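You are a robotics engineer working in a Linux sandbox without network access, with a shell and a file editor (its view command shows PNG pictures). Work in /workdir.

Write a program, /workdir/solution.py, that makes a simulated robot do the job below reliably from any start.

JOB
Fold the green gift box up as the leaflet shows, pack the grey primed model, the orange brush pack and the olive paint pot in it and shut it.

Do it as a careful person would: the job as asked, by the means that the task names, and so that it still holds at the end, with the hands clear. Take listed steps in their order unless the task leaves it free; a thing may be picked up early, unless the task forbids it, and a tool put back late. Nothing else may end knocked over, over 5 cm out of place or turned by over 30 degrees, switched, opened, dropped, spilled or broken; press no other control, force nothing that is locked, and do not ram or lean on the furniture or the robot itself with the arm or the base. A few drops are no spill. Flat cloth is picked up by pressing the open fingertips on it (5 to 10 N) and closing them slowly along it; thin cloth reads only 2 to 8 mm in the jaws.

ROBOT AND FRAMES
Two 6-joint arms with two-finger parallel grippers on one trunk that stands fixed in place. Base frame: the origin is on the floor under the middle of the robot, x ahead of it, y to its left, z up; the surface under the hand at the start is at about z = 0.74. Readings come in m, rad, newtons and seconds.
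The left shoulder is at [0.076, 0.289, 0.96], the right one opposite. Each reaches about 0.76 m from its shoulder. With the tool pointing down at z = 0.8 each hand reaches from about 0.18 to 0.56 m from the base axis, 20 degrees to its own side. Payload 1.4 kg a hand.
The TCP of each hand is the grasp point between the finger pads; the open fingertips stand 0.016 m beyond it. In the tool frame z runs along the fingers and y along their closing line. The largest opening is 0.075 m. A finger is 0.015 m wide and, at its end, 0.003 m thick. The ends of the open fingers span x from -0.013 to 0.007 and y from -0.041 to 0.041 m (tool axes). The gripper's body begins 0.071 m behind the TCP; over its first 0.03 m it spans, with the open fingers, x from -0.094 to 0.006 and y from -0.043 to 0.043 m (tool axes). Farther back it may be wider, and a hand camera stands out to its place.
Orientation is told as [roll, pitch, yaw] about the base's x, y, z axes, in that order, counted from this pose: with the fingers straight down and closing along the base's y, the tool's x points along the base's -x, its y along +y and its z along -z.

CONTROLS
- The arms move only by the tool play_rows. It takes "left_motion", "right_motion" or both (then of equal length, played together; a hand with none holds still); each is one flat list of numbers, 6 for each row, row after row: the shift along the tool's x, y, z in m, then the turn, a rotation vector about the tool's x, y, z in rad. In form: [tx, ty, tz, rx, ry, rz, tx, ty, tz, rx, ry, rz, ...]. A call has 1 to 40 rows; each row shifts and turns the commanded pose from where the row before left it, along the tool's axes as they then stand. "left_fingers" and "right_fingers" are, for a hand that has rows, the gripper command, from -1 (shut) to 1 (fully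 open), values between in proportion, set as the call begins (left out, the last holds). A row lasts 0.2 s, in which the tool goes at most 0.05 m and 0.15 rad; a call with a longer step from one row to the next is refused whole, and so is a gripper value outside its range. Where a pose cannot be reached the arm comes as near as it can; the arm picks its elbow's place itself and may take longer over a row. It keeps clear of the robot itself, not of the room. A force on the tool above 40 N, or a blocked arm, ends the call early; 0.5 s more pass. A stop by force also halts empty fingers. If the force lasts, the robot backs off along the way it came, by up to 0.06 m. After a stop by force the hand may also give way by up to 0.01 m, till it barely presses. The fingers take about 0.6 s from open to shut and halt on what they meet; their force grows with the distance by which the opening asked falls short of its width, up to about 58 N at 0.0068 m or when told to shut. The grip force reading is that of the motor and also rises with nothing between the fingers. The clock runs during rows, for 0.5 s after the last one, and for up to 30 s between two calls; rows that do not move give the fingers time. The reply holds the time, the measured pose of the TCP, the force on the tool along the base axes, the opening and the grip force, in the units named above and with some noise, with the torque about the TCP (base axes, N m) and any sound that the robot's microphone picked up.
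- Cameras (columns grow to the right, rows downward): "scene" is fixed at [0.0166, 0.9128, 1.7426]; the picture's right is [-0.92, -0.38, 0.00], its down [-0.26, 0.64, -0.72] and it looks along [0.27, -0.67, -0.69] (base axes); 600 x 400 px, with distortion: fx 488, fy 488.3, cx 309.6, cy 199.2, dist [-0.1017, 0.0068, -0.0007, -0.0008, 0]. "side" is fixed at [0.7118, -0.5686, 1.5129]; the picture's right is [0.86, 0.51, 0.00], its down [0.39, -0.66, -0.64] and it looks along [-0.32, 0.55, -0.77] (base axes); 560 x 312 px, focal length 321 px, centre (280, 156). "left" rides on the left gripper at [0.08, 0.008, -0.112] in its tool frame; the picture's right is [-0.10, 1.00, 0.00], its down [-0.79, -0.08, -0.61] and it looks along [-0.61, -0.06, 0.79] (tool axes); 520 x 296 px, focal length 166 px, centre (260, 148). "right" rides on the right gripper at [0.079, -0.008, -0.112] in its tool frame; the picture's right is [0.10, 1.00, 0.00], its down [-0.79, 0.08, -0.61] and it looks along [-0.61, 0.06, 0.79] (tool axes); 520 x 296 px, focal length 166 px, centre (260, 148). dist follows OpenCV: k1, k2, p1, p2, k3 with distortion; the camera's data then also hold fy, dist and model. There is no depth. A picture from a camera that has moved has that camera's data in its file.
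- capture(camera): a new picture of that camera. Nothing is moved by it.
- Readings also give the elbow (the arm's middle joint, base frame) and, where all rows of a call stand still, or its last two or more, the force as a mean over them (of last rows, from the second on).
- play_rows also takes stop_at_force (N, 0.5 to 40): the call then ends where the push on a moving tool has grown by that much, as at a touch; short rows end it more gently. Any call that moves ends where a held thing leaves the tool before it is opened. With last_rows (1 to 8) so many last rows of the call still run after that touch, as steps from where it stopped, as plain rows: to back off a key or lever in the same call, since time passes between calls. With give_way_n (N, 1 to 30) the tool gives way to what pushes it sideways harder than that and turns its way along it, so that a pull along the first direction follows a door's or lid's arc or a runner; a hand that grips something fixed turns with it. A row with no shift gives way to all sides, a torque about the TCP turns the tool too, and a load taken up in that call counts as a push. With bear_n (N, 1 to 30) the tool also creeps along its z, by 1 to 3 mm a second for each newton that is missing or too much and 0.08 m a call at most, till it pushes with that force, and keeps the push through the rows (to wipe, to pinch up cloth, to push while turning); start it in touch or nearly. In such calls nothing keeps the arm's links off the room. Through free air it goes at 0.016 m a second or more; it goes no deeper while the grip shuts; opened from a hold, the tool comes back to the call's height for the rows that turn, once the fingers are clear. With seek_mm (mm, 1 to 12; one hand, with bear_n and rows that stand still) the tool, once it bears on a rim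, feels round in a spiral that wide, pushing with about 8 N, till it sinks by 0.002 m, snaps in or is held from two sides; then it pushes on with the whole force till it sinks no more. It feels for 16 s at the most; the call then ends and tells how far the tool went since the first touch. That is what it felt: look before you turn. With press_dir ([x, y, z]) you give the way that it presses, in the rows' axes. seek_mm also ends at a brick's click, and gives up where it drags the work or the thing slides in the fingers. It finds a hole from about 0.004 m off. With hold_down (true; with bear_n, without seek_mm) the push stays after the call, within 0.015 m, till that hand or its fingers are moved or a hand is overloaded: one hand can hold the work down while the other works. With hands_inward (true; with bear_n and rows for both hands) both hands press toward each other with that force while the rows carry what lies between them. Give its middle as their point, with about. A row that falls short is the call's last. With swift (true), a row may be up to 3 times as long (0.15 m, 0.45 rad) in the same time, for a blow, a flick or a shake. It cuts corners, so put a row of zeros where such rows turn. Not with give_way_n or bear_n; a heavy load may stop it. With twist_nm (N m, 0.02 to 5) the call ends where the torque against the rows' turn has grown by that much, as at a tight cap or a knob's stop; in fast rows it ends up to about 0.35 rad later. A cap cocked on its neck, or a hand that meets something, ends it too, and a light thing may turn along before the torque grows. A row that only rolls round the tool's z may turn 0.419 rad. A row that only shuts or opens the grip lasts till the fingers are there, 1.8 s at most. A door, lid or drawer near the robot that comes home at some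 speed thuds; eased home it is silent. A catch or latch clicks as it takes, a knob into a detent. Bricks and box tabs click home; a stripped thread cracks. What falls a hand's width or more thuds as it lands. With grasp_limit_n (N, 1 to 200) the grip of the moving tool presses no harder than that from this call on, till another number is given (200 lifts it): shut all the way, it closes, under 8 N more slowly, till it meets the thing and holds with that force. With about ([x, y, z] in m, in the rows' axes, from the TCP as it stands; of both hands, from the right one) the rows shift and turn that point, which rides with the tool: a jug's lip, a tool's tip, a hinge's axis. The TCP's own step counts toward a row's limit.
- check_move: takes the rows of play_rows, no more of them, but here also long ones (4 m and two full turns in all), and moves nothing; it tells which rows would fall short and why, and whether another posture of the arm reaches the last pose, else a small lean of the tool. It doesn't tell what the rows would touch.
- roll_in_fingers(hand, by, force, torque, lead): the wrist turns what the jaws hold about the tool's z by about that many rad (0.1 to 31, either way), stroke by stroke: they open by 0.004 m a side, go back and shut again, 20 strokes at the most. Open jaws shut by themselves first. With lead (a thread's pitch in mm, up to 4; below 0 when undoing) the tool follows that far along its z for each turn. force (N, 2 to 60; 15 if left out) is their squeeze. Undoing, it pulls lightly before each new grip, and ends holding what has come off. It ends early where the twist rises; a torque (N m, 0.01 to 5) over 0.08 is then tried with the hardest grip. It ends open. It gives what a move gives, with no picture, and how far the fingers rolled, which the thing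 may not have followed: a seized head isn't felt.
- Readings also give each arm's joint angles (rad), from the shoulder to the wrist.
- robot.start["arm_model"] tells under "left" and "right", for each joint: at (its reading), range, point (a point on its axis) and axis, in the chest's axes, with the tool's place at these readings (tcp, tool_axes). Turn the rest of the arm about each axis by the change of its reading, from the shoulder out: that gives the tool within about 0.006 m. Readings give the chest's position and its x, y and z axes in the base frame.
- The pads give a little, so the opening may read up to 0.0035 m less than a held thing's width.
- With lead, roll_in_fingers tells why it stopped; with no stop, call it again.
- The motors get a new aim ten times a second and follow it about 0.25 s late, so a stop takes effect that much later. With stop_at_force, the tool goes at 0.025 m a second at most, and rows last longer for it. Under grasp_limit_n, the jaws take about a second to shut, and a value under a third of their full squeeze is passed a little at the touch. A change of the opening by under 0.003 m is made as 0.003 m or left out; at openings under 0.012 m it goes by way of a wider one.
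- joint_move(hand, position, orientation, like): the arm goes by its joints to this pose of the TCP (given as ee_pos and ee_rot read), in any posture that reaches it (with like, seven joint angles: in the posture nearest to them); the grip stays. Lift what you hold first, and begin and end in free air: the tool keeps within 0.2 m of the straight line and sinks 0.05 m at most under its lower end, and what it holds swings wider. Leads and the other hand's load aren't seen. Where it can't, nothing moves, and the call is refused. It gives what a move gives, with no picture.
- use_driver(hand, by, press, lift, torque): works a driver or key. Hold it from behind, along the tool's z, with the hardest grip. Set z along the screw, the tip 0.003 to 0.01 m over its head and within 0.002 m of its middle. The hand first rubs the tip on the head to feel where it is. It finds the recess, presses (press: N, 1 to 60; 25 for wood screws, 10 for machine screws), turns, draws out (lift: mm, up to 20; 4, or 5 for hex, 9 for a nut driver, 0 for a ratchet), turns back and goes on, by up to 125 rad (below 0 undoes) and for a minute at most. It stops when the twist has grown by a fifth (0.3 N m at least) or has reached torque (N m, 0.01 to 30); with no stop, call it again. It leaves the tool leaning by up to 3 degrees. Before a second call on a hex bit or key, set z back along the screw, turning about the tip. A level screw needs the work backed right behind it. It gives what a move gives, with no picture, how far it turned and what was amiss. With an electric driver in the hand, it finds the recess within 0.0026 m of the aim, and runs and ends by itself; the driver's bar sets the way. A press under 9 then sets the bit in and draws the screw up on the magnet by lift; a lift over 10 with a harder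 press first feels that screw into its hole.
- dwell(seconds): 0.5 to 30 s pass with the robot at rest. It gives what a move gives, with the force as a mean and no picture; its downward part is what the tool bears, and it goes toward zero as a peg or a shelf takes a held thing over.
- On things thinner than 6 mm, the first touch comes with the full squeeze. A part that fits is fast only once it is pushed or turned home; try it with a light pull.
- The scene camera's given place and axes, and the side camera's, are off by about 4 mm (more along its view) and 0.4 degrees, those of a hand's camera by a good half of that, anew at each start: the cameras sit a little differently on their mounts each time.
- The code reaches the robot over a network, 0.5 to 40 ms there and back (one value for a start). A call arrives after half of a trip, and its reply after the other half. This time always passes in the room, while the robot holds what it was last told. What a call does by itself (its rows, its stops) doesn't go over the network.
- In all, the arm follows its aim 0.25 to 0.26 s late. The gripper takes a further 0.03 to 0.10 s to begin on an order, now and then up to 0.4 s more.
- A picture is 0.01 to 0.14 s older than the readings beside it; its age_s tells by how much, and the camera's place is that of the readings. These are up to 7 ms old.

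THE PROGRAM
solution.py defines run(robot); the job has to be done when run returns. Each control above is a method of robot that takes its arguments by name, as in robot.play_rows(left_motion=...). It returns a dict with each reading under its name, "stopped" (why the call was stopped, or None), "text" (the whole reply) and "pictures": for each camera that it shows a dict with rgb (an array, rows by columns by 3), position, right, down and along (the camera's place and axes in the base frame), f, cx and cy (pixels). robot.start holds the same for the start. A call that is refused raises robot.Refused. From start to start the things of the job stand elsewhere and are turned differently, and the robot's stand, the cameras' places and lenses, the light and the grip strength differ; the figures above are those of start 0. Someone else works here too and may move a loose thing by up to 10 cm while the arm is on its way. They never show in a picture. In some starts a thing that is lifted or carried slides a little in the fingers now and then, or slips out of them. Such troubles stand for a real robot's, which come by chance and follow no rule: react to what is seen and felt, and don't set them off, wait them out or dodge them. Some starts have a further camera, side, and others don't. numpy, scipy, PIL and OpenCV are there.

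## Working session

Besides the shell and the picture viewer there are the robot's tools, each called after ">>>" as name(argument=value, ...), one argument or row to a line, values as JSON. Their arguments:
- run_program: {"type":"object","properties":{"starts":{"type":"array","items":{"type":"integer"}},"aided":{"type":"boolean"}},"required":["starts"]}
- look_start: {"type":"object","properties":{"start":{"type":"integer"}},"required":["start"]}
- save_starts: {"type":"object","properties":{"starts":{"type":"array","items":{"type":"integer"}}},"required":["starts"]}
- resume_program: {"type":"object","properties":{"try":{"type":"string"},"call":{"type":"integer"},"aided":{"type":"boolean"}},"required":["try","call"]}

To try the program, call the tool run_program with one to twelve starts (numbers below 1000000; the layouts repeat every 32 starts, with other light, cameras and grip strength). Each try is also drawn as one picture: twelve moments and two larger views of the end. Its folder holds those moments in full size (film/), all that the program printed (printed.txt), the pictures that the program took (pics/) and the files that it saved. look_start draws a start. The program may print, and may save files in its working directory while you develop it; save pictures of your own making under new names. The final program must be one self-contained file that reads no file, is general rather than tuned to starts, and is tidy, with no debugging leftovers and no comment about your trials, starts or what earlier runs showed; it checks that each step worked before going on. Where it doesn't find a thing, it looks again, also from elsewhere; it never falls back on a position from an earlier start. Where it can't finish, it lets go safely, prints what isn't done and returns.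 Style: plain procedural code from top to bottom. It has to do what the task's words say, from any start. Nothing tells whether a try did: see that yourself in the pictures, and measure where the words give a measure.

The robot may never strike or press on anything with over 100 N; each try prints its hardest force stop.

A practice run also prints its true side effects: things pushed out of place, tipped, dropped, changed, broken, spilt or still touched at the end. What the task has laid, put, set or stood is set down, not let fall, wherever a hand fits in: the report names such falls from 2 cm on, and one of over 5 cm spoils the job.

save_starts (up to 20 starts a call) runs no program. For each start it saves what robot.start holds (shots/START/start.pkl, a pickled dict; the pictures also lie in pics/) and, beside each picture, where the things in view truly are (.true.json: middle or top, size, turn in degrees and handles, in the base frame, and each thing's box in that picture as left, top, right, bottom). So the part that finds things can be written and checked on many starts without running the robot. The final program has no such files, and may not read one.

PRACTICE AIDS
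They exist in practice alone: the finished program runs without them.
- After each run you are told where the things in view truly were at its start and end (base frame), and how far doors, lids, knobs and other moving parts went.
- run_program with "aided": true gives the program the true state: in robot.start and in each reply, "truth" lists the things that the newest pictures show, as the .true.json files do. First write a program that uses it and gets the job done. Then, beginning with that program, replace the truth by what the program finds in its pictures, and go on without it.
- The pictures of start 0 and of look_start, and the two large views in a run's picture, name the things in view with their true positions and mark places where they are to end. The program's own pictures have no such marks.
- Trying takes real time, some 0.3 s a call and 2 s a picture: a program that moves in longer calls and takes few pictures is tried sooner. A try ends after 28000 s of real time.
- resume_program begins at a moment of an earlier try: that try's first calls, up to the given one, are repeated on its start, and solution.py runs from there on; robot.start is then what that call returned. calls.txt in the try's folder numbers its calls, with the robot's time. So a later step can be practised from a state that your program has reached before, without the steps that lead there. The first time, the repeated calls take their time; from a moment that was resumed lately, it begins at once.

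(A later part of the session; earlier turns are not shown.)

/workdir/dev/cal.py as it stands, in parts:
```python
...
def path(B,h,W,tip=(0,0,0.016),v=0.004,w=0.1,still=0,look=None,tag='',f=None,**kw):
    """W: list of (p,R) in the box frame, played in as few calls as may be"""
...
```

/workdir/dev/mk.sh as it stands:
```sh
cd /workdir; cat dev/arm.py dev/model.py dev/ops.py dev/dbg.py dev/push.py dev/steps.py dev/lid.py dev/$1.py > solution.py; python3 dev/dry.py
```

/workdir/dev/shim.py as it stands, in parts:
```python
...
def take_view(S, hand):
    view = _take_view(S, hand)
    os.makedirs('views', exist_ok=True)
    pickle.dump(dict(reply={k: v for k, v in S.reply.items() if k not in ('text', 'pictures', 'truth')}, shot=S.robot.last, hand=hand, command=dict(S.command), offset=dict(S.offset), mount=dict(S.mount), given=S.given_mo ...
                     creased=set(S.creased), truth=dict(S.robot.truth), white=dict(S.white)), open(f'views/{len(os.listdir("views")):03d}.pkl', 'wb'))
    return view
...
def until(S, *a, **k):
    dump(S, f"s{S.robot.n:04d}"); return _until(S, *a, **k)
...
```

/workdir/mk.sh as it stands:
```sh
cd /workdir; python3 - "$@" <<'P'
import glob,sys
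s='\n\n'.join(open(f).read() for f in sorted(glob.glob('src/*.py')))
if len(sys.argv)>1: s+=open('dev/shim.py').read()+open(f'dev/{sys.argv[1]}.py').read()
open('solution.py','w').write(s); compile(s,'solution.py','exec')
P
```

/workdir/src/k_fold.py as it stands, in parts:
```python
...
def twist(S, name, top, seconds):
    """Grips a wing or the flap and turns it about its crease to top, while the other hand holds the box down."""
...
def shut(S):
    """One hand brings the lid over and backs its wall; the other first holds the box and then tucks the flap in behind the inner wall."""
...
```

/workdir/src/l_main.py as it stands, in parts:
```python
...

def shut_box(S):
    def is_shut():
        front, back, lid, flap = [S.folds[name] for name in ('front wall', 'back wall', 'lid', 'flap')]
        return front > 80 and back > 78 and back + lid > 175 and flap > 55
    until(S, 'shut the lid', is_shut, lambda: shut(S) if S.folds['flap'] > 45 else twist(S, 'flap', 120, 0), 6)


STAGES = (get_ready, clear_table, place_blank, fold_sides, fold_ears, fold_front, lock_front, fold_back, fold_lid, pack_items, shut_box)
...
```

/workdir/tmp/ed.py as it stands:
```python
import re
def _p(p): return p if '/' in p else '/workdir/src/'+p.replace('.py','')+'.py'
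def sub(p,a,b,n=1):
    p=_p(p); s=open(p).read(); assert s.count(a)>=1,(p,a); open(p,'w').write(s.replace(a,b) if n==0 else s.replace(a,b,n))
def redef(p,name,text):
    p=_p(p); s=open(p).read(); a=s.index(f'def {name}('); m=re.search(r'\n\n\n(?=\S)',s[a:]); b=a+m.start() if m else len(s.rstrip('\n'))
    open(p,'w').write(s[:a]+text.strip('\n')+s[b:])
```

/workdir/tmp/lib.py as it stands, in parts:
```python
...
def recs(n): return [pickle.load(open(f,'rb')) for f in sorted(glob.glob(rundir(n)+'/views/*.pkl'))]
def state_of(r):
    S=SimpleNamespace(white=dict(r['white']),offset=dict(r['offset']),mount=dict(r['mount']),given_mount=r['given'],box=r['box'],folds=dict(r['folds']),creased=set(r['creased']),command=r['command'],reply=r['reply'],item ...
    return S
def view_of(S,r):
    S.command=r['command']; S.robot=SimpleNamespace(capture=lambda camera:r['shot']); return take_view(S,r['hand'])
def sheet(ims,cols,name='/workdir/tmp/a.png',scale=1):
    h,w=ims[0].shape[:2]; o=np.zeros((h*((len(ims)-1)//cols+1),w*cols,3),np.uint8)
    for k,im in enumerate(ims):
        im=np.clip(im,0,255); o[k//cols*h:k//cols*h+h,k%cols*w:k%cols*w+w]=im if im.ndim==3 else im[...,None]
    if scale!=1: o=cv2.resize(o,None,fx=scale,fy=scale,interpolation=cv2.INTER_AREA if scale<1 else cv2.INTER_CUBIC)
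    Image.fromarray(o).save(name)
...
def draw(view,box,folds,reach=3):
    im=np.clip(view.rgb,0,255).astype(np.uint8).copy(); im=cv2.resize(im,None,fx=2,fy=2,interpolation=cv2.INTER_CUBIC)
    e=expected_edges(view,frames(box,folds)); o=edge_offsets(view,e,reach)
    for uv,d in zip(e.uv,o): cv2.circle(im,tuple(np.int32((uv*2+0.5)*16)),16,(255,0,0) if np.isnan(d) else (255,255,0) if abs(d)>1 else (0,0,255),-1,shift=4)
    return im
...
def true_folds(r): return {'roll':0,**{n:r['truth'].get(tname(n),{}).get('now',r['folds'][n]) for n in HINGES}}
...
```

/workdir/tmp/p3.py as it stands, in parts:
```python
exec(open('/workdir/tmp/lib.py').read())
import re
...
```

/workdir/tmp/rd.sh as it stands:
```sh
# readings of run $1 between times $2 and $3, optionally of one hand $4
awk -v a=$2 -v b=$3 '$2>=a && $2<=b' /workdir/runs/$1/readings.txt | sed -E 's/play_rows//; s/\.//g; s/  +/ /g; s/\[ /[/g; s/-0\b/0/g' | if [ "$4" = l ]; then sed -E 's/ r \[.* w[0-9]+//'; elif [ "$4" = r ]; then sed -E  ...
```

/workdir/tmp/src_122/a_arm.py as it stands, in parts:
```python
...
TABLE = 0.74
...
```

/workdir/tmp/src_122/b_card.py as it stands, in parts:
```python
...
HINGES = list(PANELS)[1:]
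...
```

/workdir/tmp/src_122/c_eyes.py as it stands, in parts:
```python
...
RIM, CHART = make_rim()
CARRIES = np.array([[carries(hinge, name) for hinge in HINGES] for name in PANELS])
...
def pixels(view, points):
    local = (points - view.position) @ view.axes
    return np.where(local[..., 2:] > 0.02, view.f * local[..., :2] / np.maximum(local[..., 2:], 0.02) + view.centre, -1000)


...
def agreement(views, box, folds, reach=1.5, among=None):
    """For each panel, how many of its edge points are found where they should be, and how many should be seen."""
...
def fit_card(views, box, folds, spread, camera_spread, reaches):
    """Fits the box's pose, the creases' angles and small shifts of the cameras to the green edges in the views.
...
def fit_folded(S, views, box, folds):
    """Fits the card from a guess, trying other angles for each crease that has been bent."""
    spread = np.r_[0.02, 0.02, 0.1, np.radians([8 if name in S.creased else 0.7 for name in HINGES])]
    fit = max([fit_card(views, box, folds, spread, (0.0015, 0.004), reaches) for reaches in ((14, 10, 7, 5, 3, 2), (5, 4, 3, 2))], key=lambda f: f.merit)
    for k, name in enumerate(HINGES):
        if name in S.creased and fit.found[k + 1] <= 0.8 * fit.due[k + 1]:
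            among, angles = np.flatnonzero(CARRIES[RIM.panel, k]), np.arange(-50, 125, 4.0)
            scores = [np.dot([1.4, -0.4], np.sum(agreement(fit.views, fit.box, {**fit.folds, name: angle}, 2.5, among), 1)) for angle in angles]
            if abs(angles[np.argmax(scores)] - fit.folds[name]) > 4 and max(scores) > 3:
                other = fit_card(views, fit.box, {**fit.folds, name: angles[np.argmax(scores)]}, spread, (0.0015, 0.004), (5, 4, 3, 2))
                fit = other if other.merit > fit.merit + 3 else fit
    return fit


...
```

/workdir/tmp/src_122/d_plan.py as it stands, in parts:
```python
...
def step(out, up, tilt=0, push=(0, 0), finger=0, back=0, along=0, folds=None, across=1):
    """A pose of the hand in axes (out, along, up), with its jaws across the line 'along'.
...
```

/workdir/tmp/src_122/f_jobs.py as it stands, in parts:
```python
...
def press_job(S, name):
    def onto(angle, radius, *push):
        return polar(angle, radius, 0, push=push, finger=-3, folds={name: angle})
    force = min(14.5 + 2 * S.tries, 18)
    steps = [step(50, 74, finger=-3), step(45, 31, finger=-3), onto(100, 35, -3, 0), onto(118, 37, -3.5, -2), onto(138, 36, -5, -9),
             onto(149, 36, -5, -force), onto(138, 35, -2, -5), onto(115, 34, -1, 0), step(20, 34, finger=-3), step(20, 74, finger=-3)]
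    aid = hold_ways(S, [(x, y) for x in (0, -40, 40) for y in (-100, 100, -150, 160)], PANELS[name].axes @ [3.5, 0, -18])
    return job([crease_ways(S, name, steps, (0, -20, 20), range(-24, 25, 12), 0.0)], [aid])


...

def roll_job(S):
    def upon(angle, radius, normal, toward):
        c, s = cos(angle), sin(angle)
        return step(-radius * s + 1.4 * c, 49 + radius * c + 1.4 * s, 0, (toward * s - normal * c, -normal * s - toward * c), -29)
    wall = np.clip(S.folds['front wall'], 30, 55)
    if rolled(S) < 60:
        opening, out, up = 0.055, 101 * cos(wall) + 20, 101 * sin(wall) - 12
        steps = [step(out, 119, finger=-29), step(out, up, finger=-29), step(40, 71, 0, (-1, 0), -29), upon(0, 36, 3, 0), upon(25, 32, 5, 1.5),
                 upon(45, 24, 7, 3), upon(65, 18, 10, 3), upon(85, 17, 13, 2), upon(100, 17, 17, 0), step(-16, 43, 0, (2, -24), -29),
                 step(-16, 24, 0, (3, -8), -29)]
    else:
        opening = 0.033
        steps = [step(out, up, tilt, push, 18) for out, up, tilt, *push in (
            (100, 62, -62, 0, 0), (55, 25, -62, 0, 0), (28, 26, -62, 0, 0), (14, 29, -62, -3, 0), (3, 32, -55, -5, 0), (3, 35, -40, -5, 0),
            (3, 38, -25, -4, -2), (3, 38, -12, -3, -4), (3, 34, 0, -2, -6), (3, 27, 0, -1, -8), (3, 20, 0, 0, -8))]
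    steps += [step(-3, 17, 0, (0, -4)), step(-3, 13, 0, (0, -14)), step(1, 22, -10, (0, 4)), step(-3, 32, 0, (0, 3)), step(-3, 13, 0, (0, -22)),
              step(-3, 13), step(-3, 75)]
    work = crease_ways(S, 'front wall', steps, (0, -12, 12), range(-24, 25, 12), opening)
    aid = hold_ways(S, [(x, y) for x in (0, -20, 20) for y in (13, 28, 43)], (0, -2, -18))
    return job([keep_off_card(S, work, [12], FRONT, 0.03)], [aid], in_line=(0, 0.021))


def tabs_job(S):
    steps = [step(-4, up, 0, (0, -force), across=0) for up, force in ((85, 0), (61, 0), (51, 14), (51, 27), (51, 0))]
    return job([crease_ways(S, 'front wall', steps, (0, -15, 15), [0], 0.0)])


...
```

```bash
cd /workdir; cat > tmp/e1.py <<'E'
import sys; sys.path.insert(0,'tmp')
from ed import *
sub('f_jobs','(51, 14), (51, 27)','(51, 13), (51, 25)')
sub('f_jobs','''    force = min(14.5 + 2 * S.tries, 18)
    steps = [step(50, 74, finger=-3), step(45, 31, finger=-3), onto(100, 35, -3, 0), onto(118, 37, -3.5, -2), onto(138, 36, -5, -9),
             onto(149, 36, -5, -force), onto(138, 35, -2, -5), onto(115, 34, -1, 0), step(20, 34, finger=-3), step(20, 74, finger=-3)]''',
'''    force, height = min(14.5 + 2 * S.tries, 18), 31 if name == 'far side' else 26
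    steps = [step(50, 74, finger=-3), step(45, height, finger=-3), onto(100, height + 4, -3, 0), onto(118, height + 6, -3.5, -2),
             onto(138, 36, -5, -9), onto(149, 36, -5, -force), onto(138, 35, -2, -5), onto(115, 34, -1, 0), step(20, 34, finger=-3),
             step(20, 74, finger=-3)]''')
E
python3 tmp/e1.py; for s in 36 40 46 43; do echo == $s; grep -B4 -A6 '!!' runs/122_start$s/log.txt | grep -v glance | cut -c1-150 | head -24; done
```

```text
== 36
133s slide [0.425 0.085 0.576]
  >> play_rows 165.6 stopped in row 40 (right hand): the arm was blocked (hand on something outside); the commanded pose is now the measured one
166s !! Miss stopped in row 40 (right hand): the arm was blocked (hand on something outside); the commanded pose is now the measured one ['slide:1588'
166s let_go
189s   look box 0.381 0.247 12 off [-7.4  1.8  1.5] wt0
189s   best_place 0.76 [0.425 0.085 0.576]
189s move_box [0.425 0.085 0.576]
189s slide [0.425 0.085 0.576]
--
1012s twist far wing 152 20
1017s   prepare l26:0.52 r7:0.68
  >> play_rows 1063.7 right hand out of reach, approached as far as the arm can: row 3 (row 3: the arm would meet the other arm; short by 0.007 m and 
1064s !! Miss right hand out of reach, approached as far as the arm can: row 3 (row 3: the arm would meet the other arm; short by 0.007 m and 0.0 rad)
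1064s let_go
1084s   look box 0.422 0.045 17 off [-7.3  3.9  1. ] NB=88 FB=87 FW=91 BW=28 LID=1 FWi=91 FL=-5(-1) wt84
1084s twist near wing 105 0
1084s   best_place 0.80 [0.435 0.04  0.177]
1084s move_box [0.435 0.04  0.177]
--
1421s   prepare l2:0.80 r7:0.76
1523s   look box 0.420 0.043 18 off [-6.2  4.8  0.6] NB=86(90) FB=85(89) FW=89 BW=86 LID=94 NW=91 FWi=91 FL=66(85) wt88
1523s shut
1523s   best_place 0.00 [0.42  0.04  0.297]
1523s !! GiveUp the hands do not reach the box as they must ['prepare:1645']
== 40
1150s   look box 0.445 0.039 18 off [ 3.8 -4.8  0.2] NB=88 FB=89 FW=84(89) BW=23 LID=6 FWi=90 FL=-5(-0) wt85
1150s twist near wing 105 0
1150s   prepare l63:0.51 r17:0.80
1165s !! Miss the fingers missed the card ['twist:1895', 'grip_card:1668']
1165s let_go
1187s   look box 0.448 0.038 18 off [ 3.9 -5.  -0.3] NB=88 FB=90 FW=84(90) BW=19 LID=5 FWi=90 FL=-5(-0) wt84
1187s twist near wing 105 0
1187s   best_place 0.74 [0.456 0.04  0.297]
1187s move_box [0.456 0.04  0.297]
== 46
38s ## 1 clear_table call 26 real 62
38s carry_item model [ 0.476 -0.26   0.   ] False
50s   sight_item 7 [ 0.468 -0.152  0.214]
52s   sight_item 2 [ 0.469 -0.153  0.204]
60s !! Miss the model is not between the fingers ['carry_item:1452']
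60s let_go
69s seek_item model
84s carry_item model [ 0.396 -0.26   0.   ] False
90s   sight_item 8 [ 0.387 -0.204  0.111]
91s   sight_item 5 [ 0.39  -0.205  0.145]
108s   sight_item 3 [ 0.397 -0.263 -0.005]
--
426s   look box 0.426 0.086 40 off [-0.7 12.5  1.8] NS=13 FS=67 wt0
430s   prepare l41:0.80 r101:0.80
  >> play_rows 449.0 stopped in row 7 (left hand): the force on the tool passed its limit at 40 N (the readings are from after the stop); the commande
449s !! Miss stopped in row 7 (left hand): the force on the tool passed its limit at 40 N (the readings are from after the stop); the commanded pose i
449s let_go
472s   look box 0.427 0.086 40 off [-1.9 13.1  1.8] NS=14 FS=67 wt0
472s raise_near_side
476s   prepare l41:0.80 r261:0.80
513s   look box 0.434 0.086 39 off [-2.  12.9  1.8] NS=68 FS=67 wt0
--
1513s   prepare l2:0.80 r7:0.80
1614s   look box 0.417 0.040 17 off [ 1.2 13.   2. ] NB=86(90) FB=85(89) FW=89 BW=87 LID=94 NW=90 FWi=92 FL=66(85) wt89
== 43
```

```bash
cd /workdir; sh tmp/rd.sh 122_start46 436 450 l;echo; sh tmp/rd.sh 122_start46 482 497 l; echo;  sh tmp/rd.sh 122_start36 145 167; grep -n "> 80\|< 80" src/*.py | cut -c1-170
```

```text
239 4363 l [322 245 961] F[1 0 0] w00 
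240 4392 l [322 245 961] F[1 1 1] w00 
241 4436 l [322 -43 812] F[0 2 1] w360 
242 4446 l [323 -44 781] F[-1 1 1] w360 
243 4453 l [321 -43 779] F[1 1 0] w360 
244 4472 l [318 -39 772] F[-1 3 7] w357 
245 4490 l [331 -30 774] F[0 -1 0] w360 
246 4497 joint_move l [330 -31 774] F[1 0 0] w360 

265 4842 l [325 247 963] F[0 0 0] w00 
266 4874 l [320 -43 816] F[-1 0 0] w360 
267 4883 l [320 -45 782] F[0 0 2] w360 
268 4890 l [322 -42 780] F[0 0 2] w360 
269 4909 l [319 -39 772] F[-3 4 7] w357 
270 4933 l [340 -22 772] F[-6 -2 4] w362 
271 4948 l [346 -22 785] F[-5 3 11] w23 

92 1461 l [446 610 760] F[-4 -2 11] w00 r [269 -422 998] F[1 0 1] w00 
93 1517 l [447 609 760] F[-2 0 10] w00 r [368 200 818] F[-1 -1 0] w00 
95 1526 l [447 609 761] F[-1 0 10] w00 r [368 202 772] F[1 2 1] w00 
96 1534 l [447 609 760] F[0 -1 12] w00 r [370 201 768] F[1 4 -1] w00 
97 1566 l [447 609 760] F[-1 -1 10] w00 r [368 201 758] F[1 2 10] w00 
98 1656 l [391 407 761] F[1 0 0] w00 r [407 54 761] F[0 0 1] w00 
99 1663 joint_move l [390 408 761] F[-2 0 -1] w00 r [406 52 760] F[-1 0 1] w00 
src/c_eyes.py:45:    dark = np.uint8((view.rgb.max(-1) < 80) & (green - red < 0.1 * green + 3))
src/j_box.py:93:    for name in ['front wall'] if S.folds['front wall'] > 80 else [name for name in SIDES if S.folds[name] > 60]:
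src/k_fold.py:165:    if S.folds['front wall'] < 80:
src/k_fold.py:189:    if S.folds['front wall'] < 80 or S.pressed:
src/l_main.py:61:    until(S, 'lock the inner wall', lambda: S.pressed and S.folds['front wall'] > 80 and (clicked(S) or S.tries > 3), lambda: lock(S), 6)
src/l_main.py:87:        return front > 80 and back > 78 and back + lid > 175 and flap > 55
```

```bash
cd /workdir; cat > tmp/e1.py <<'E'
import sys; sys.path.insert(0,'tmp')
from ed import *
sub('f_jobs','''def roll_job(S):''','''def front_stands(S):
    return S.folds['front wall'] > 72


def roll_job(S):''')
sub('j_box',"if S.folds['front wall'] > 80 else","if front_stands(S) else")
sub('k_fold',"if S.folds['front wall'] < 80:","if not front_stands(S):")
sub('k_fold',"if S.folds['front wall'] < 80 or","if not front_stands(S) or")
sub('l_main',"S.folds['front wall'] > 80 and (","front_stands(S) and (")
redef('l_main','shut_box','''
def shut_box(S):
    def is_shut():
        back, lid, flap = [S.folds[name] for name in ('back wall', 'lid', 'flap')]
        return front_stands(S) and back > 78 and back + lid > 175 and flap > 55
    until(S, 'shut the lid', is_shut, lambda: shut(S) if S.folds['flap'] > 45 else twist(S, 'flap', 120, 0), 6)
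''')
E
python3 tmp/e1.py; for s in 29 36 40 41 43 46 47 48 50 53; do grep -B1 '## 10' runs/122_start$s/log.txt | head -1 | cut -c1-60; awk '/## 9/{f=1} f' runs/122_start$s/log.txt | grep look | sed -e 's/.*\] //' | cut -c1-130; done
```

```text
1335s   look box 0.400 0.038 -5 off [3.5 5.4 1. ] NB=88 FB=8
NB=88 FB=88 FW=91 BW=16 LID=2 NW=90 FWi=90 FL=61 wt80
NB=88 FB=88 FW=90 BW=16 LID=3 NW=90 FWi=89 FL=61 wt90
NB=88 FB=88 FW=91 BW=15 LID=3 NW=90 FWi=88 FL=61 wt90
NB=88 FB=88 FW=91 BW=16 LID=3 NW=90 FWi=89 FL=61 wt90
NB=88 FB=88 FW=90 BW=16 LID=2 NW=90 FWi=89 FL=61 wt90
NB=88 FB=87 FW=83(89) BW=17 LID=2(4) NW=90 FWi=91 FL=60 wt89
NB=86(90) FB=85(89) FW=89 BW=86 LID=94 NW=90 FWi=92(89) FL=65(85) wt89
1403s   look box 0.400 0.040 -5 off [-6.9  3.8  0.9] NB=88 F
NB=88 FB=87 FW=91 BW=19 LID=0 NW=90 FWi=89 FL=60 wt79
NB=88 FB=87 FW=90 BW=20 LID=-1 NW=90 FWi=89 FL=60 wt90
NB=87 FB=87 FW=90 BW=18 LID=2 NW=90 FWi=90 FL=57 wt90
NB=88 FB=87 FW=90 BW=19 LID=-1 NW=90 FWi=89 FL=60 wt90
NB=88 FB=88 FW=90 BW=19 LID=-0 NW=90 FWi=89 FL=60 wt90
NB=88 FB=88 FW=90 BW=19 LID=-0 NW=90 FWi=89 FL=60 wt90
NB=88 FB=87 FW=91 BW=20 LID=-2(1) NW=91 FWi=90 FL=60 wt88
NB=86(90) FB=85(89) FW=89 BW=86 LID=94 NW=91 FWi=91 FL=66(85) wt88
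1512s   look box 0.429 0.056 -5 off [ 3.7 -4.4 -1. ] NB=88 F
NB=88 FB=88 FW=91 BW=14 LID=4 NW=90 FWi=89 FL=60 wt79
NB=88 FB=88 FW=89 BW=16 LID=2 NW=90 FWi=89 FL=61 wt90
NB=89 FB=88 FW=90 BW=14 LID=4 NW=90 FWi=88 FL=60 wt90
NB=88 FB=88 FW=90 BW=15 LID=2 NW=90 FWi=89 FL=61 wt90
NB=88 FB=88 FW=90 BW=15 LID=3 NW=90 FWi=88 FL=61 wt90
NB=88 FB=89 FW=84(89) BW=16 LID=1(4) NW=90 FWi=89 FL=61 wt88
NB=85(90) FB=84(89) FW=89 BW=86 LID=94 NW=90 FWi=91 FL=88(85) wt88
1292s   look box 0.405 0.041 25 off [-0.2 10.2  1.7] NB=90 F
NB=90 FB=88 FW=88 BW=26 LID=-2 NW=90 FWi=90 FL=60 wt91
NB=90 FB=91(88) FW=87(89) BW=26 LID=-3(-0) NW=90 FWi=90 FL=60 wt91
NB=90 FB=89 FW=87 BW=27(24) LID=-4(-0) NW=91 FWi=90 FL=60 wt91
NB=90 FB=92(88) FW=86(89) BW=27(24) LID=-4(-0) NW=90 FWi=90 FL=60 wt91
NB=92(90) FB=100(89) FW=86(90) BW=86 LID=95 NW=91 FWi=91 FL=88(83) wt92
1620s   look box 0.401 0.041 -5 off [-1.  10.3  1.3] NB=88 F
NB=88 FB=88 FW=90 BW=20 LID=-1 NW=90 FWi=8(89) FL=61 wt82
NB=88 FB=89 FW=90 BW=21 LID=-2 NW=89 FWi=8(89) FL=61 wt89
NB=88 FB=90 FW=90 BW=20 LID=-1 NW=90 FWi=9(89) FL=61 wt89
NB=88 FB=89 FW=90 BW=20 LID=-1 NW=90 FWi=8(89) FL=61 wt89
NB=88 FB=89 FW=91 BW=20 LID=-2 NW=90 FWi=8(89) FL=61 wt89
NB=87 FB=88 FW=84(89) BW=21 LID=-2 NW=90 FWi=90 FL=59 wt88
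NB=86(89) FB=86(89) FW=89 BW=88 LID=92 NW=91 FWi=90 FL=88(85) wt88
1492s   look box 0.405 0.041 25 off [ 0.3 13.1  1.8] NB=86 F
NB=86 FB=87 FW=89 BW=19 LID=2 NW=91 FWi=91 FL=55(60) wt90
NB=86 FB=87 FW=88 BW=18 LID=3(-0) NW=91 FWi=91 FL=54(60) wt90
NB=87 FB=88 FW=89 BW=19 LID=2 NW=91 FWi=91 FL=55(60) wt90
NB=86 FB=87 FW=88 BW=19 LID=2 NW=90 FWi=91 FL=54(60) wt90
NB=86 FB=87 FW=88 BW=19 LID=3(-0) NW=91 FWi=91 FL=54(60) wt90
NB=87 FB=87 FW=83(89) BW=21 LID=-1 NW=90 FWi=91 FL=58 wt89
NB=86(90) FB=85(89) FW=89 BW=87 LID=94 NW=90 FWi=92 FL=66(85) wt89
1419s   look box 0.425 0.059 -5 off [4.1 7.  0.9] NB=89 FB=8
NB=88 FB=88 FW=90 BW=20 LID=-2 NW=89 FWi=89 FL=60 wt86
NB=88 FB=88 FW=90 BW=20 LID=-1 NW=89 FWi=87 FL=60 wt91
NB=89 FB=87 FW=90 BW=20 LID=-1 NW=89 FWi=89 FL=58 wt91
NB=89 FB=88 FW=90 BW=20 LID=-1 NW=90 FWi=88 FL=60 wt91
NB=89 FB=88 FW=90 BW=20 LID=-2 NW=89 FWi=88 FL=60 wt91
NB=90 FB=89 FW=92 BW=22(19) LID=-5(-0) NW=90 FWi=90 FL=63(59) wt90
NB=86(90) FB=86(89) FW=89 BW=88 LID=92(95) NW=90 FWi=91(88) FL=88(85) wt92
1409s   look box 0.399 0.039 -5 off [ 2.4 -5.6 -0.4] NB=88 F
NB=88 FB=88 FW=90 BW=20 LID=-0 NW=90 FWi=10(89) FL=61 wt83
NB=88 FB=88 FW=91 BW=21 LID=-1 NW=90 FWi=9(89) FL=61 wt91
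NB=87 FB=87 FW=90 BW=20 LID=0 NW=90 FWi=12(89) FL=57(60) wt91
NB=88 FB=88 FW=91 BW=20 LID=-0 NW=90 FWi=9(89) FL=61 wt91
NB=88 FB=88 FW=91 BW=21 LID=-2 NW=90 FWi=9(89) FL=61 wt91
NB=87 FB=87 FW=83(89) BW=21 LID=-2 NW=90 FWi=90 FL=59 wt90
NB=86(90) FB=86(89) FW=89 BW=106(88) LID=73(94) NW=90 FWi=91 FL=93(85) wt90
1412s   look box 0.427 0.056 -6 off [ 6.8 -0.5  0.4] NB=89 F
NB=88 FB=88 FW=90 BW=16 LID=2 NW=90 FWi=88 FL=60 wt86
NB=88 FB=88 FW=90 BW=17 LID=1 NW=90 FWi=89 FL=61 wt94
NB=89 FB=88 FW=90 BW=15 LID=3 NW=90 FWi=89 FL=59 wt94
NB=89 FB=89 FW=91 BW=16 LID=1 NW=90 FWi=88 FL=61 wt94
NB=89 FB=88 FW=90 BW=15 LID=2 NW=89 FWi=89 FL=61 wt94
NB=89 FB=89 FW=91 BW=18 LID=-1(2) NW=90 FWi=91 FL=61 wt92
NB=95(90) FB=86(89) FW=90 BW=88 LID=92(95) NW=90 FWi=91 FL=88(84) wt93
1311s   look box 0.401 0.038 -5 off [7.8 5.2 0.6] NB=88 FB=8
NB=88 FB=88 FW=91 BW=14 LID=3(6) NW=90 FWi=89 FL=61 wt81
NB=88 FB=88 FW=91 BW=13 LID=4 NW=90 FWi=89 FL=61 wt92
NB=88 FB=88 FW=92(89) BW=13 LID=5 NW=89 FWi=89 FL=60 wt92
NB=88 FB=88 FW=91 BW=13 LID=4 NW=90 FWi=88 FL=61 wt92
NB=88 FB=88 FW=91 BW=13 LID=4 NW=90 FWi=89 FL=61 wt92
NB=89 FB=89 FW=91 BW=15(12) LID=1(6) NW=89 FWi=90 FL=63(60) wt91
NB=85(90) FB=86(89) FW=89 BW=88 LID=93 NW=89 FWi=91 FL=88(85) wt90
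```

```bash
cd /workdir; export OMP_NUM_THREADS=1 OPENBLAS_NUM_THREADS=1; sed -n '/^def draw(/,/^def surveyed/p' tmp/lib.py; grep -n "FWi=[0-9]*(" runs/1{19,22}_start*/log.txt | grep -v 'FWi=[89][0-9](\|FWi=5[0-9](5' | cut -c1-90 | head; grep -n "NW=[0-9-]*(" runs/1{19,22}_start*/log.txt | grep -v 'NW=[89][0-9]([89]\|NW=5[0-9](5\|NW=0(' | cut -c1-190 | head
cat > tmp/p2.py <<'E'
exec(open('/workdir/tmp/lib.py').read())
n=sys.argv[1]; t=float(sys.argv[2])
R=recs(n); G=[r for r in R if t-14<r['reply']['time']<=t+1][-2:]
S=state_of(G[0]); V=[view_of(S,r) for r in G]; T=true_folds(G[-1]); k=1+HINGES.index('far wing')
f=fit_folded(S,V,S.box,S.folds); print(f.merit,f.found[k],f.due[k],f.folds['far wing'])
among=np.flatnonzero(CARRIES[RIM.panel,k-1])
for a in range(0,110,10): print(a,np.sum(agreement(f.views,f.box,{**f.folds,'far wing':a},2.5,among),1).round(1),end='; ')
ims=[]
for v in f.views:
    uv=pixels(v,np.r_[S.box[:2]+[0.03,0.12],TABLE+0.04]); z=2.2
    ims.append(cv2.warpAffine(np.clip(v.rgb*1.2,0,255).astype(np.uint8),np.array([[z,0,220-z*uv[0]],[0,z,160-z*uv[1]]]),(440,320),flags=cv2.INTER_CUBIC))
sheet(ims,2)
E
python3 tmp/p2.py 122_start43 $(awk '/## 9/{f=1} f' runs/122_start43/log.txt | grep look | head -1 | cut -ds -f1)
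```

```text
def draw(view,box,folds,reach=3):
    im=np.clip(view.rgb,0,255).astype(np.uint8).copy(); im=cv2.resize(im,None,fx=2,fy=2,interpolation=cv2.INTER_CUBIC)
    e=expected_edges(view,frames(box,folds)); o=edge_offsets(view,e,reach)
    for uv,d in zip(e.uv,o): cv2.circle(im,tuple(np.int32((uv*2+0.5)*16)),16,(255,0,0) if np.isnan(d) else (255,255,0) if abs(d)>1 else (0,0,255),-1,shift=4)
    return im
def surveyed(n):
runs/122_start43/log.txt:148:1292s   look box 0.420 0.042 17 off [-1.5 10.4  1.5] NB=89 FB
runs/122_start43/log.txt:170:1495s   look box 0.401 0.041 -5 off [-1.1 10.1  1.2] NB=88 FB
runs/122_start43/log.txt:172:1516s   look box 0.401 0.041 -5 off [-0.7 10.4  1.3] NB=88 FB
runs/122_start43/log.txt:178:1551s   look box 0.401 0.042 -5 off [-0.8 10.5  1.2] NB=88 FB
runs/122_start43/log.txt:184:1585s   look box 0.401 0.042 -5 off [-1.1 11.   1.3] NB=88 FB
runs/122_start43/log.txt:190:1620s   look box 0.401 0.041 -5 off [-1.  10.3  1.3] NB=88 FB
runs/122_start48/log.txt:145:1286s   look box 0.399 0.041 -5 off [ 2.1 -4.5 -0.3] NB=88 FB
runs/122_start48/log.txt:147:1308s   look box 0.399 0.039 -5 off [ 2.5 -5.5 -0.3] NB=88 FB
runs/122_start48/log.txt:153:1342s   look box 0.400 0.039 -5 off [ 3.  -6.1 -0.3] NB=87 FB
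runs/122_start48/log.txt:159:1375s   look box 0.399 0.039 -5 off [ 2.1 -5.7 -0.4] NB=88 FB
runs/119_start29/log.txt:151:1584s   look box 0.425 0.007 9 off [3.4 6.  1.2] NB=85(89) FB=91 BW=88 LID=83 NW=123(88) FWi=96(89) FL=44
221.0151581961341 10.135205091455052 24.140086608011988 8.607271730992792
0 [ 9.9 24.1]; 10 [13.7 25.2]; 20 [12.7 25.8]; 30 [10.1 25.7]; 40 [ 7.9 25.4]; 50 [ 6.7 25.1]; 60 [ 6.1 24.8]; 70 [10.1 24.4]; 80 [ 6.7 23.1]; 90 [ 5.6 22.7]; 100 [ 4.  22.4]; 
```

View /workdir/tmp/a.png

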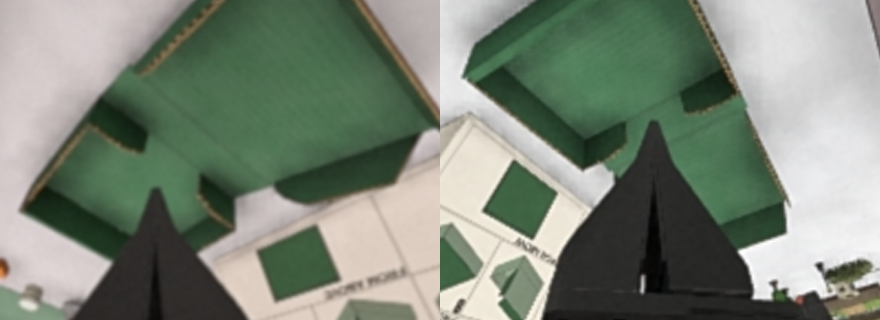

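```bash
cd /workdir; export OMP_NUM_THREADS=1 OPENBLAS_NUM_THREADS=1; sed -n '143,152p' runs/122_start43/log.txt | cut -c1-150; cat >> tmp/p2.py <<'E'
print()
spread = np.r_[0.02, 0.02, 0.1, np.radians([8 if name in S.creased else 0.7 for name in HINGES])]
for reaches in ((14, 10, 7, 5, 3, 2), (5, 4, 3, 2)):
    g=fit_card(V,S.box,S.folds,spread,(0.0015,0.004),reaches); print(g.merit,g.found[k],g.due[k],{n:round(g.folds[n]) for n in S.creased})
print(S.folds['far wing'])
sheet([draw(g.views[0],g.box,g.folds)[100:460,300:900]],1)
E
python3 tmp/p2.py 122_start43 1495
```

```text
1241s move_box [0.42  0.04  0.297]
1246s   glance 135/162 [ 2.  -0.3 -0.3]
1260s   look box 0.421 0.042 17 off [-2.1  9.9  2.2] NB=89 FB=89 FW=91 BW=40 LID=-1 FL=-1 wt87
1260s   prepare l0:0.80 r17:0.80
1264s   glance 149/192 [ 1.4 -1.4 -0. ]
1292s   look box 0.420 0.042 17 off [-1.5 10.4  1.5] NB=89 FB=89 FW=89 BW=40 LID=-2 FWi=47(52) FL=-7(-0) wt86
1292s twist far wing 152 20
1292s   prepare l25:0.60 r7:0.75
1296s   glance 130/159 [ 0.8 -1.6 -0.2]
1345s   look box 0.421 0.045 17 off [-1.1 11.3  2.4] NB=89 FB=90 FW=91 BW=38(35) LID=-3 FWi=94(90) FL=-9(-0) wt85
221.0151581961341 10.135205091455052 24.140086608011988 8.607271730992792
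0 [ 9.9 24.1]; 10 [13.7 25.2]; 20 [12.7 25.8]; 30 [10.1 25.7]; 40 [ 7.9 25.4]; 50 [ 6.7 25.1]; 60 [ 6.1 24.8]; 70 [10.1 24.4]; 80 [ 6.7 23.1]; 90 [ 5.6 22.7]; 100 [ 4.  22.4]; 
216.72497957961775 6.67923974266909 22.273796897878118 {'near wing': 90, 'far wing': 89, 'near back ear': 88, 'back wall': 20, 'flap': 61, 'far back ear': 88, 'front wall': 89, 'lid': -1}
217.50901594776326 6.683812040785461 22.273612485922 {'near wing': 90, 'far wing': 89, 'near back ear': 88, 'back wall': 20, 'flap': 61, 'far back ear': 88, 'front wall': 89, 'lid': -1}
90.60903321388545
```

View /workdir/tmp/a.png

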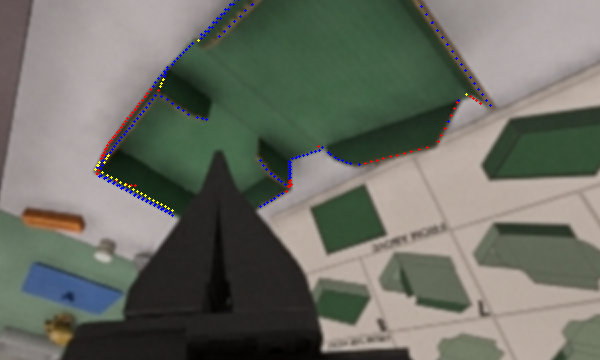

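```bash
cd /workdir; cat > tmp/e1.py <<'E'
import sys; sys.path.insert(0,'tmp')
from ed import *
sub('c_eyes','other.merit > fit.merit + 3 else','other.merit > fit.merit + (3 if name in S.before else 8) else')
sub('/workdir/tmp/lib.py',"S=SimpleNamespace(white=dict(r['white']),","S=SimpleNamespace(before=r.get('before',{}),doubt={},white=dict(r['white']),")
sub('/workdir/dev/shim.py',"creased=set(S.creased), truth","before=dict(S.before), creased=set(S.creased), truth")
E
python3 tmp/e1.py; ./mk.sh r1; rm -rf tmp/src_123; cp -r src tmp/src_123
```

```text
(no output)
```

>>> run_program(
  starts=[37,39,52,64,66,70,74,76,77,81,83,88],
  aided=true,
)

```text
start 37: the program ran to its end; ended at 1502 s after 720 calls; force stops 0; side effects: none; picture: runs/123_start37/film.png
truly, at the start (base frame, m): green gift box middle [0.513, 0.112, 0.741], turned 11.0 degrees; grey primed model middle [0.557, -0.183, 0.757], turned 149.0 degrees; green gift box inside top [0.513, 0.113, 0.743], turned 11.0 degrees; orange brush pack middle [0.39, -0.261, 0.75], turned 174.0 degrees; olive paint pot middle [0.437, -0.161, 0.756], turned -77.0 degrees; green gift box left side middle [0.399, 0.089, 0.741], turned to 0.0 degrees (shut 90.0, open 0.0); green gift box left back ear middle [0.38, 0.188, 0.741], turned to 0.0 degrees (shut 90.0, open 0.0); green gift box left front ear middle [0.419, -0.011, 0.741], turned to -0.0 degrees (shut 90.0, open 0.0); green gift box left lid wing middle [0.371, 0.288, 0.741], turned to 0.0 degrees (shut 90.0, open 0.0); green gift box back wall middle [0.494, 0.211, 0.741], turned to -0.0 degrees (shut 90.0, open 0.0); green gift box front wall middle [0.533, 0.012, 0.741], turned to -0.0 degrees (shut 90.0, open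 0.0); green gift box wall top middle [0.538, -0.015, 0.741], turned to -0.0 degrees (shut 90.0, open 0.0); green gift box lid middle [0.475, 0.305, 0.741], turned to 0.0 degrees (shut 90.0, open 0.0); green gift box inner wall middle [0.543, -0.042, 0.741], turned to -0.0 degrees (shut 90.0, open 0.0); green gift box right side middle [0.627, 0.134, 0.741], turned to 0.0 degrees (shut 90.0, open 0.0); green gift box right back ear middle [0.607, 0.233, 0.741], turned to 0.0 degrees (shut 90.0, open 0.0)
truly, at the end (base frame, m): green gift box middle [0.413, 0.03, 0.741], turned 16.0 degrees; grey primed model middle [0.41, 0.058, 0.76], turned 104.0 degrees; green gift box inside top [0.412, 0.031, 0.743], turned 16.0 degrees; orange brush pack middle [0.404, -0.004, 0.753], turned -164.0 degrees; olive paint pot middle [0.479, 0.018, 0.759], turned -60.0 degrees; blue box lid middle [0.486, -0.595, 0.757], turned -90.0 degrees; green gift box back wall middle [0.392, 0.104, 0.766], turned to 87.6 degrees (shut 90.0, open 0.0); green gift box left back ear middle [0.331, 0.083, 0.766], turned to 89.4 degrees (shut 90.0, open 0.0); green gift box right back ear middle [0.454, 0.118, 0.766], turned to 89.4 degrees (shut 90.0, open 0.0); green gift box left front ear middle [0.373, -0.058, 0.766], turned to 89.6 degrees (shut 90.0, open 0.0)
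truly, parts that move: green gift box left side turns from 90 (shut) to 0 (open) degrees: 0 at the start, 0 to 148.5 on the way, 89.9 at the end; green gift box left back ear turns from 90 (shut) to 0 (open) degrees: 0 at the start, -29.8 to 147.9 on the way, 89.4 at the end; green gift box left front ear turns from 90 (shut) to 0 (open) degrees: -0 at the start, -29.2 to 129.3 on the way, 89.6 at the end; green gift box left lid wing turns from 90 (shut) to 0 (open) degrees: 0 at the start, 0 to 149.9 on the way, 89 at the end; green gift box back wall turns from 90 (shut) to 0 (open) degrees: -0 at the start, -3.9 to 90.5 on the way, 87.6 at the end; green gift box front wall turns from 90 (shut) to 0 (open) degrees: -0 at the start, -4.4 to 90.5 on the way, 89.5 at the end; green gift box wall top turns from 90 (shut) to 0 (open) degrees: -0 at the start, -0.7 to 89.5 on the way, 85.1 at the end; green gift box lid turns from 90 (shut) to 0 (open) degrees: 0 at the start, -2.7 to 95.1 on the way, 95 at the end
done shut_box 720 box 0.419 0.036 17 off [5.9 5.7 1.3] NB=84(89) FB=85(89) FW=90 BW=87 LID=93 NW=91 FWi=92(89) FL=88(84) wt85

start 39: the program ran to its end; ended at 1671 s after 757 calls; force stops 0; side effects: none; picture: runs/123_start39/film.png
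truly, at the start (base frame, m): green gift box middle [0.38, 0.164, 0.741], turned 3.0 degrees; grey primed model middle [0.405, -0.061, 0.757], turned 140.0 degrees; green gift box inside top [0.38, 0.166, 0.743], turned 3.0 degrees; orange brush pack middle [0.253, -0.059, 0.75], turned 142.0 degrees; olive paint pot middle [0.504, -0.087, 0.756], turned 144.0 degrees; green gift box back wall middle [0.375, 0.265, 0.741], turned to -0.0 degrees (shut 90.0, open 0.0); green gift box left back ear middle [0.259, 0.259, 0.741], turned to 0.0 degrees (shut 90.0, open 0.0); green gift box left side middle [0.264, 0.158, 0.741], turned to 0.0 degrees (shut 90.0, open 0.0); green gift box lid middle [0.37, 0.361, 0.741], turned to 0.0 degrees (shut 90.0, open 0.0); green gift box left lid wing middle [0.264, 0.359, 0.741], turned to 0.0 degrees (shut 90.0, open 0.0); green gift box inner wall middle [0.388, 0.008, 0.741], turned to 0.0 degrees (shut 90.0, open 0.0); green gift box right back ear middle [0.491, 0.271, 0.741], turned to 0.0 degrees (shut 90.0, open 0.0); green gift box front wall middle [0.385, 0.063, 0.741], turned to -0.0 degrees (shut 90.0, open 0.0); green gift box wall top middle [0.387, 0.035, 0.741], turned to -0.0 degrees (shut 90.0, open 0.0); green gift box left front ear middle [0.269, 0.056, 0.741], turned to -0.0 degrees (shut 90.0, open 0.0); green gift box right side middle [0.496, 0.17, 0.741], turned to 0.0 degrees (shut 90.0, open 0.0)
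truly, at the end (base frame, m): green gift box middle [0.442, 0.034, 0.741], turned 21.0 degrees; grey primed model middle [0.436, 0.063, 0.76], turned 111.0 degrees; green gift box inside top [0.441, 0.035, 0.743], turned 21.0 degrees; olive paint pot middle [0.504, 0.027, 0.759], turned 162.0 degrees; blue box lid middle [0.386, -0.495, 0.757], turned -90.0 degrees; green gift box back wall middle [0.414, 0.106, 0.766], turned to 87.6 degrees (shut 90.0, open 0.0); green gift box left back ear middle [0.356, 0.079, 0.766], turned to 89.4 degrees (shut 90.0, open 0.0); green gift box right back ear middle [0.475, 0.125, 0.766], turned to 89.4 degrees (shut 90.0, open 0.0); green gift box left front ear middle [0.41, -0.057, 0.766], turned to 89.6 degrees (shut 90.0, open 0.0)
truly, parts that move: green gift box back wall turns from 90 (shut) to 0 (open) degrees: -0 at the start, -2.4 to 90.5 on the way, 87.6 at the end; green gift box left back ear turns from 90 (shut) to 0 (open) degrees: 0 at the start, -31.2 to 148.2 on the way, 89.4 at the end; green gift box left side turns from 90 (shut) to 0 (open) degrees: 0 at the start, 0 to 148.9 on the way, 89.7 at the end; green gift box lid turns from 90 (shut) to 0 (open) degrees: 0 at the start, -3.5 to 94.9 on the way, 94.9 at the end; green gift box left lid wing turns from 90 (shut) to 0 (open) degrees: 0 at the start, 0 to 149.9 on the way, 88.9 at the end; green gift box inner wall turns from 90 (shut) to 0 (open) degrees: 0 at the start, -2.4 to 109.8 on the way, 89 at the end; green gift box right back ear turns from 90 (shut) to 0 (open) degrees: 0 at the start, -32.3 to 147.6 on the way, 89.4 at the end; green gift box front wall turns from 90 (shut) to 0 (open) degrees: -0 at the start, -3.7 to 90.5 on the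 way, 89.4 at the end
done shut_box 757 box 0.423 0.023 18 off [-19.5 -11.   -2.5] NB=85(89) FB=86(89) FW=87 BW=88 LID=92(95) NW=90 FWi=91 FL=88(85) wt90

start 52: the program ran to its end; ended at 1560 s after 756 calls; force stops 0; side effects: none; picture: runs/123_start52/film.png
truly, at the start (base frame, m): green gift box middle [0.507, 0.241, 0.741], turned -23.0 degrees; grey primed model middle [0.726, -0.074, 0.757], turned 135.0 degrees; green gift box inside top [0.508, 0.243, 0.743], turned -23.0 degrees; orange brush pack middle [0.516, -0.089, 0.75], turned 49.0 degrees; olive paint pot middle [0.424, -0.01, 0.756], turned -42.0 degrees; green gift box left front ear middle [0.361, 0.191, 0.741], turned to -0.0 degrees (shut 90.0, open 0.0); green gift box left side middle [0.4, 0.286, 0.741], turned to 0.0 degrees (shut 90.0, open 0.0); green gift box inner wall middle [0.447, 0.097, 0.741], turned to -0.0 degrees (shut 90.0, open 0.0); green gift box wall top middle [0.458, 0.122, 0.741], turned to -0.0 degrees (shut 90.0, open 0.0); green gift box front wall middle [0.469, 0.148, 0.741], turned to -0.0 degrees (shut 90.0, open 0.0); blue box lid middle [0.536, -0.495, 0.757], turned -90.0 degrees; green gift box left back ear middle [0.439, 0.379, 0.741], turned to 0.0 degrees (shut 90.0, open 0.0); green gift box right front ear middle [0.575, 0.102, 0.741], turned to -0.0 degrees (shut 90.0, open 0.0); green gift box back wall middle [0.546, 0.335, 0.741], turned to -0.0 degrees (shut 90.0, open 0.0); green gift box right side middle [0.615, 0.197, 0.741], turned to 0.0 degrees (shut 90.0, open 0.0); green gift box left lid wing middle [0.487, 0.467, 0.741], turned to 0.0 degrees (shut 90.0, open 0.0)
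truly, at the end (base frame, m): green gift box middle [0.425, 0.029, 0.741], turned 19.0 degrees; grey primed model middle [0.42, 0.059, 0.76], turned 109.0 degrees; green gift box inside top [0.425, 0.031, 0.743], turned 19.0 degrees; orange brush pack middle [0.416, -0.005, 0.753], turned 19.0 degrees; olive paint pot middle [0.487, 0.022, 0.759], turned -25.0 degrees; blue box lid middle [0.536, -0.495, 0.757], turned -90.0 degrees; green gift box back wall middle [0.4, 0.103, 0.766], turned to 87.6 degrees (shut 90.0, open 0.0); green gift box left back ear middle [0.341, 0.078, 0.766], turned to 89.4 degrees (shut 90.0, open 0.0); green gift box right back ear middle [0.462, 0.12, 0.766], turned to 89.4 degrees (shut 90.0, open 0.0); green gift box left front ear middle [0.39, -0.06, 0.766], turned to 89.6 degrees (shut 90.0, open 0.0)
truly, parts that move: green gift box left front ear turns from 90 (shut) to 0 (open) degrees: -0 at the start, -31.7 to 129.2 on the way, 89.6 at the end; green gift box left side turns from 90 (shut) to 0 (open) degrees: 0 at the start, 0 to 149.1 on the way, 89.9 at the end; green gift box inner wall turns from 90 (shut) to 0 (open) degrees: -0 at the start, -3 to 109.2 on the way, 88.7 at the end; green gift box wall top turns from 90 (shut) to 0 (open) degrees: -0 at the start, -1.5 to 96.3 on the way, 90.5 at the end; green gift box front wall turns from 90 (shut) to 0 (open) degrees: -0 at the start, -5.1 to 90.5 on the way, 89.4 at the end; green gift box left back ear turns from 90 (shut) to 0 (open) degrees: 0 at the start, -32.2 to 148.3 on the way, 89.4 at the end; green gift box right front ear turns from 90 (shut) to 0 (open) degrees: -0 at the start, -27.3 to 129.3 on the way, 89.6 at the end; green gift box back wall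 turns from 90 (shut) to 0 (open) degrees: -0 at the start, -3.2 to 90.5 on the way, 87.6 at the end
done shut_box 756 box 0.436 0.023 18 off [10.5 -6.1 -1.1] NB=95(89) FB=85(89) FW=90 BW=88 LID=93 NW=91 FWi=90 FL=88(85) wt90

start 64: the program ran to its end; ended at 2981 s after 1279 calls; force stops 0; side effects: none; picture: runs/123_start64/film.png
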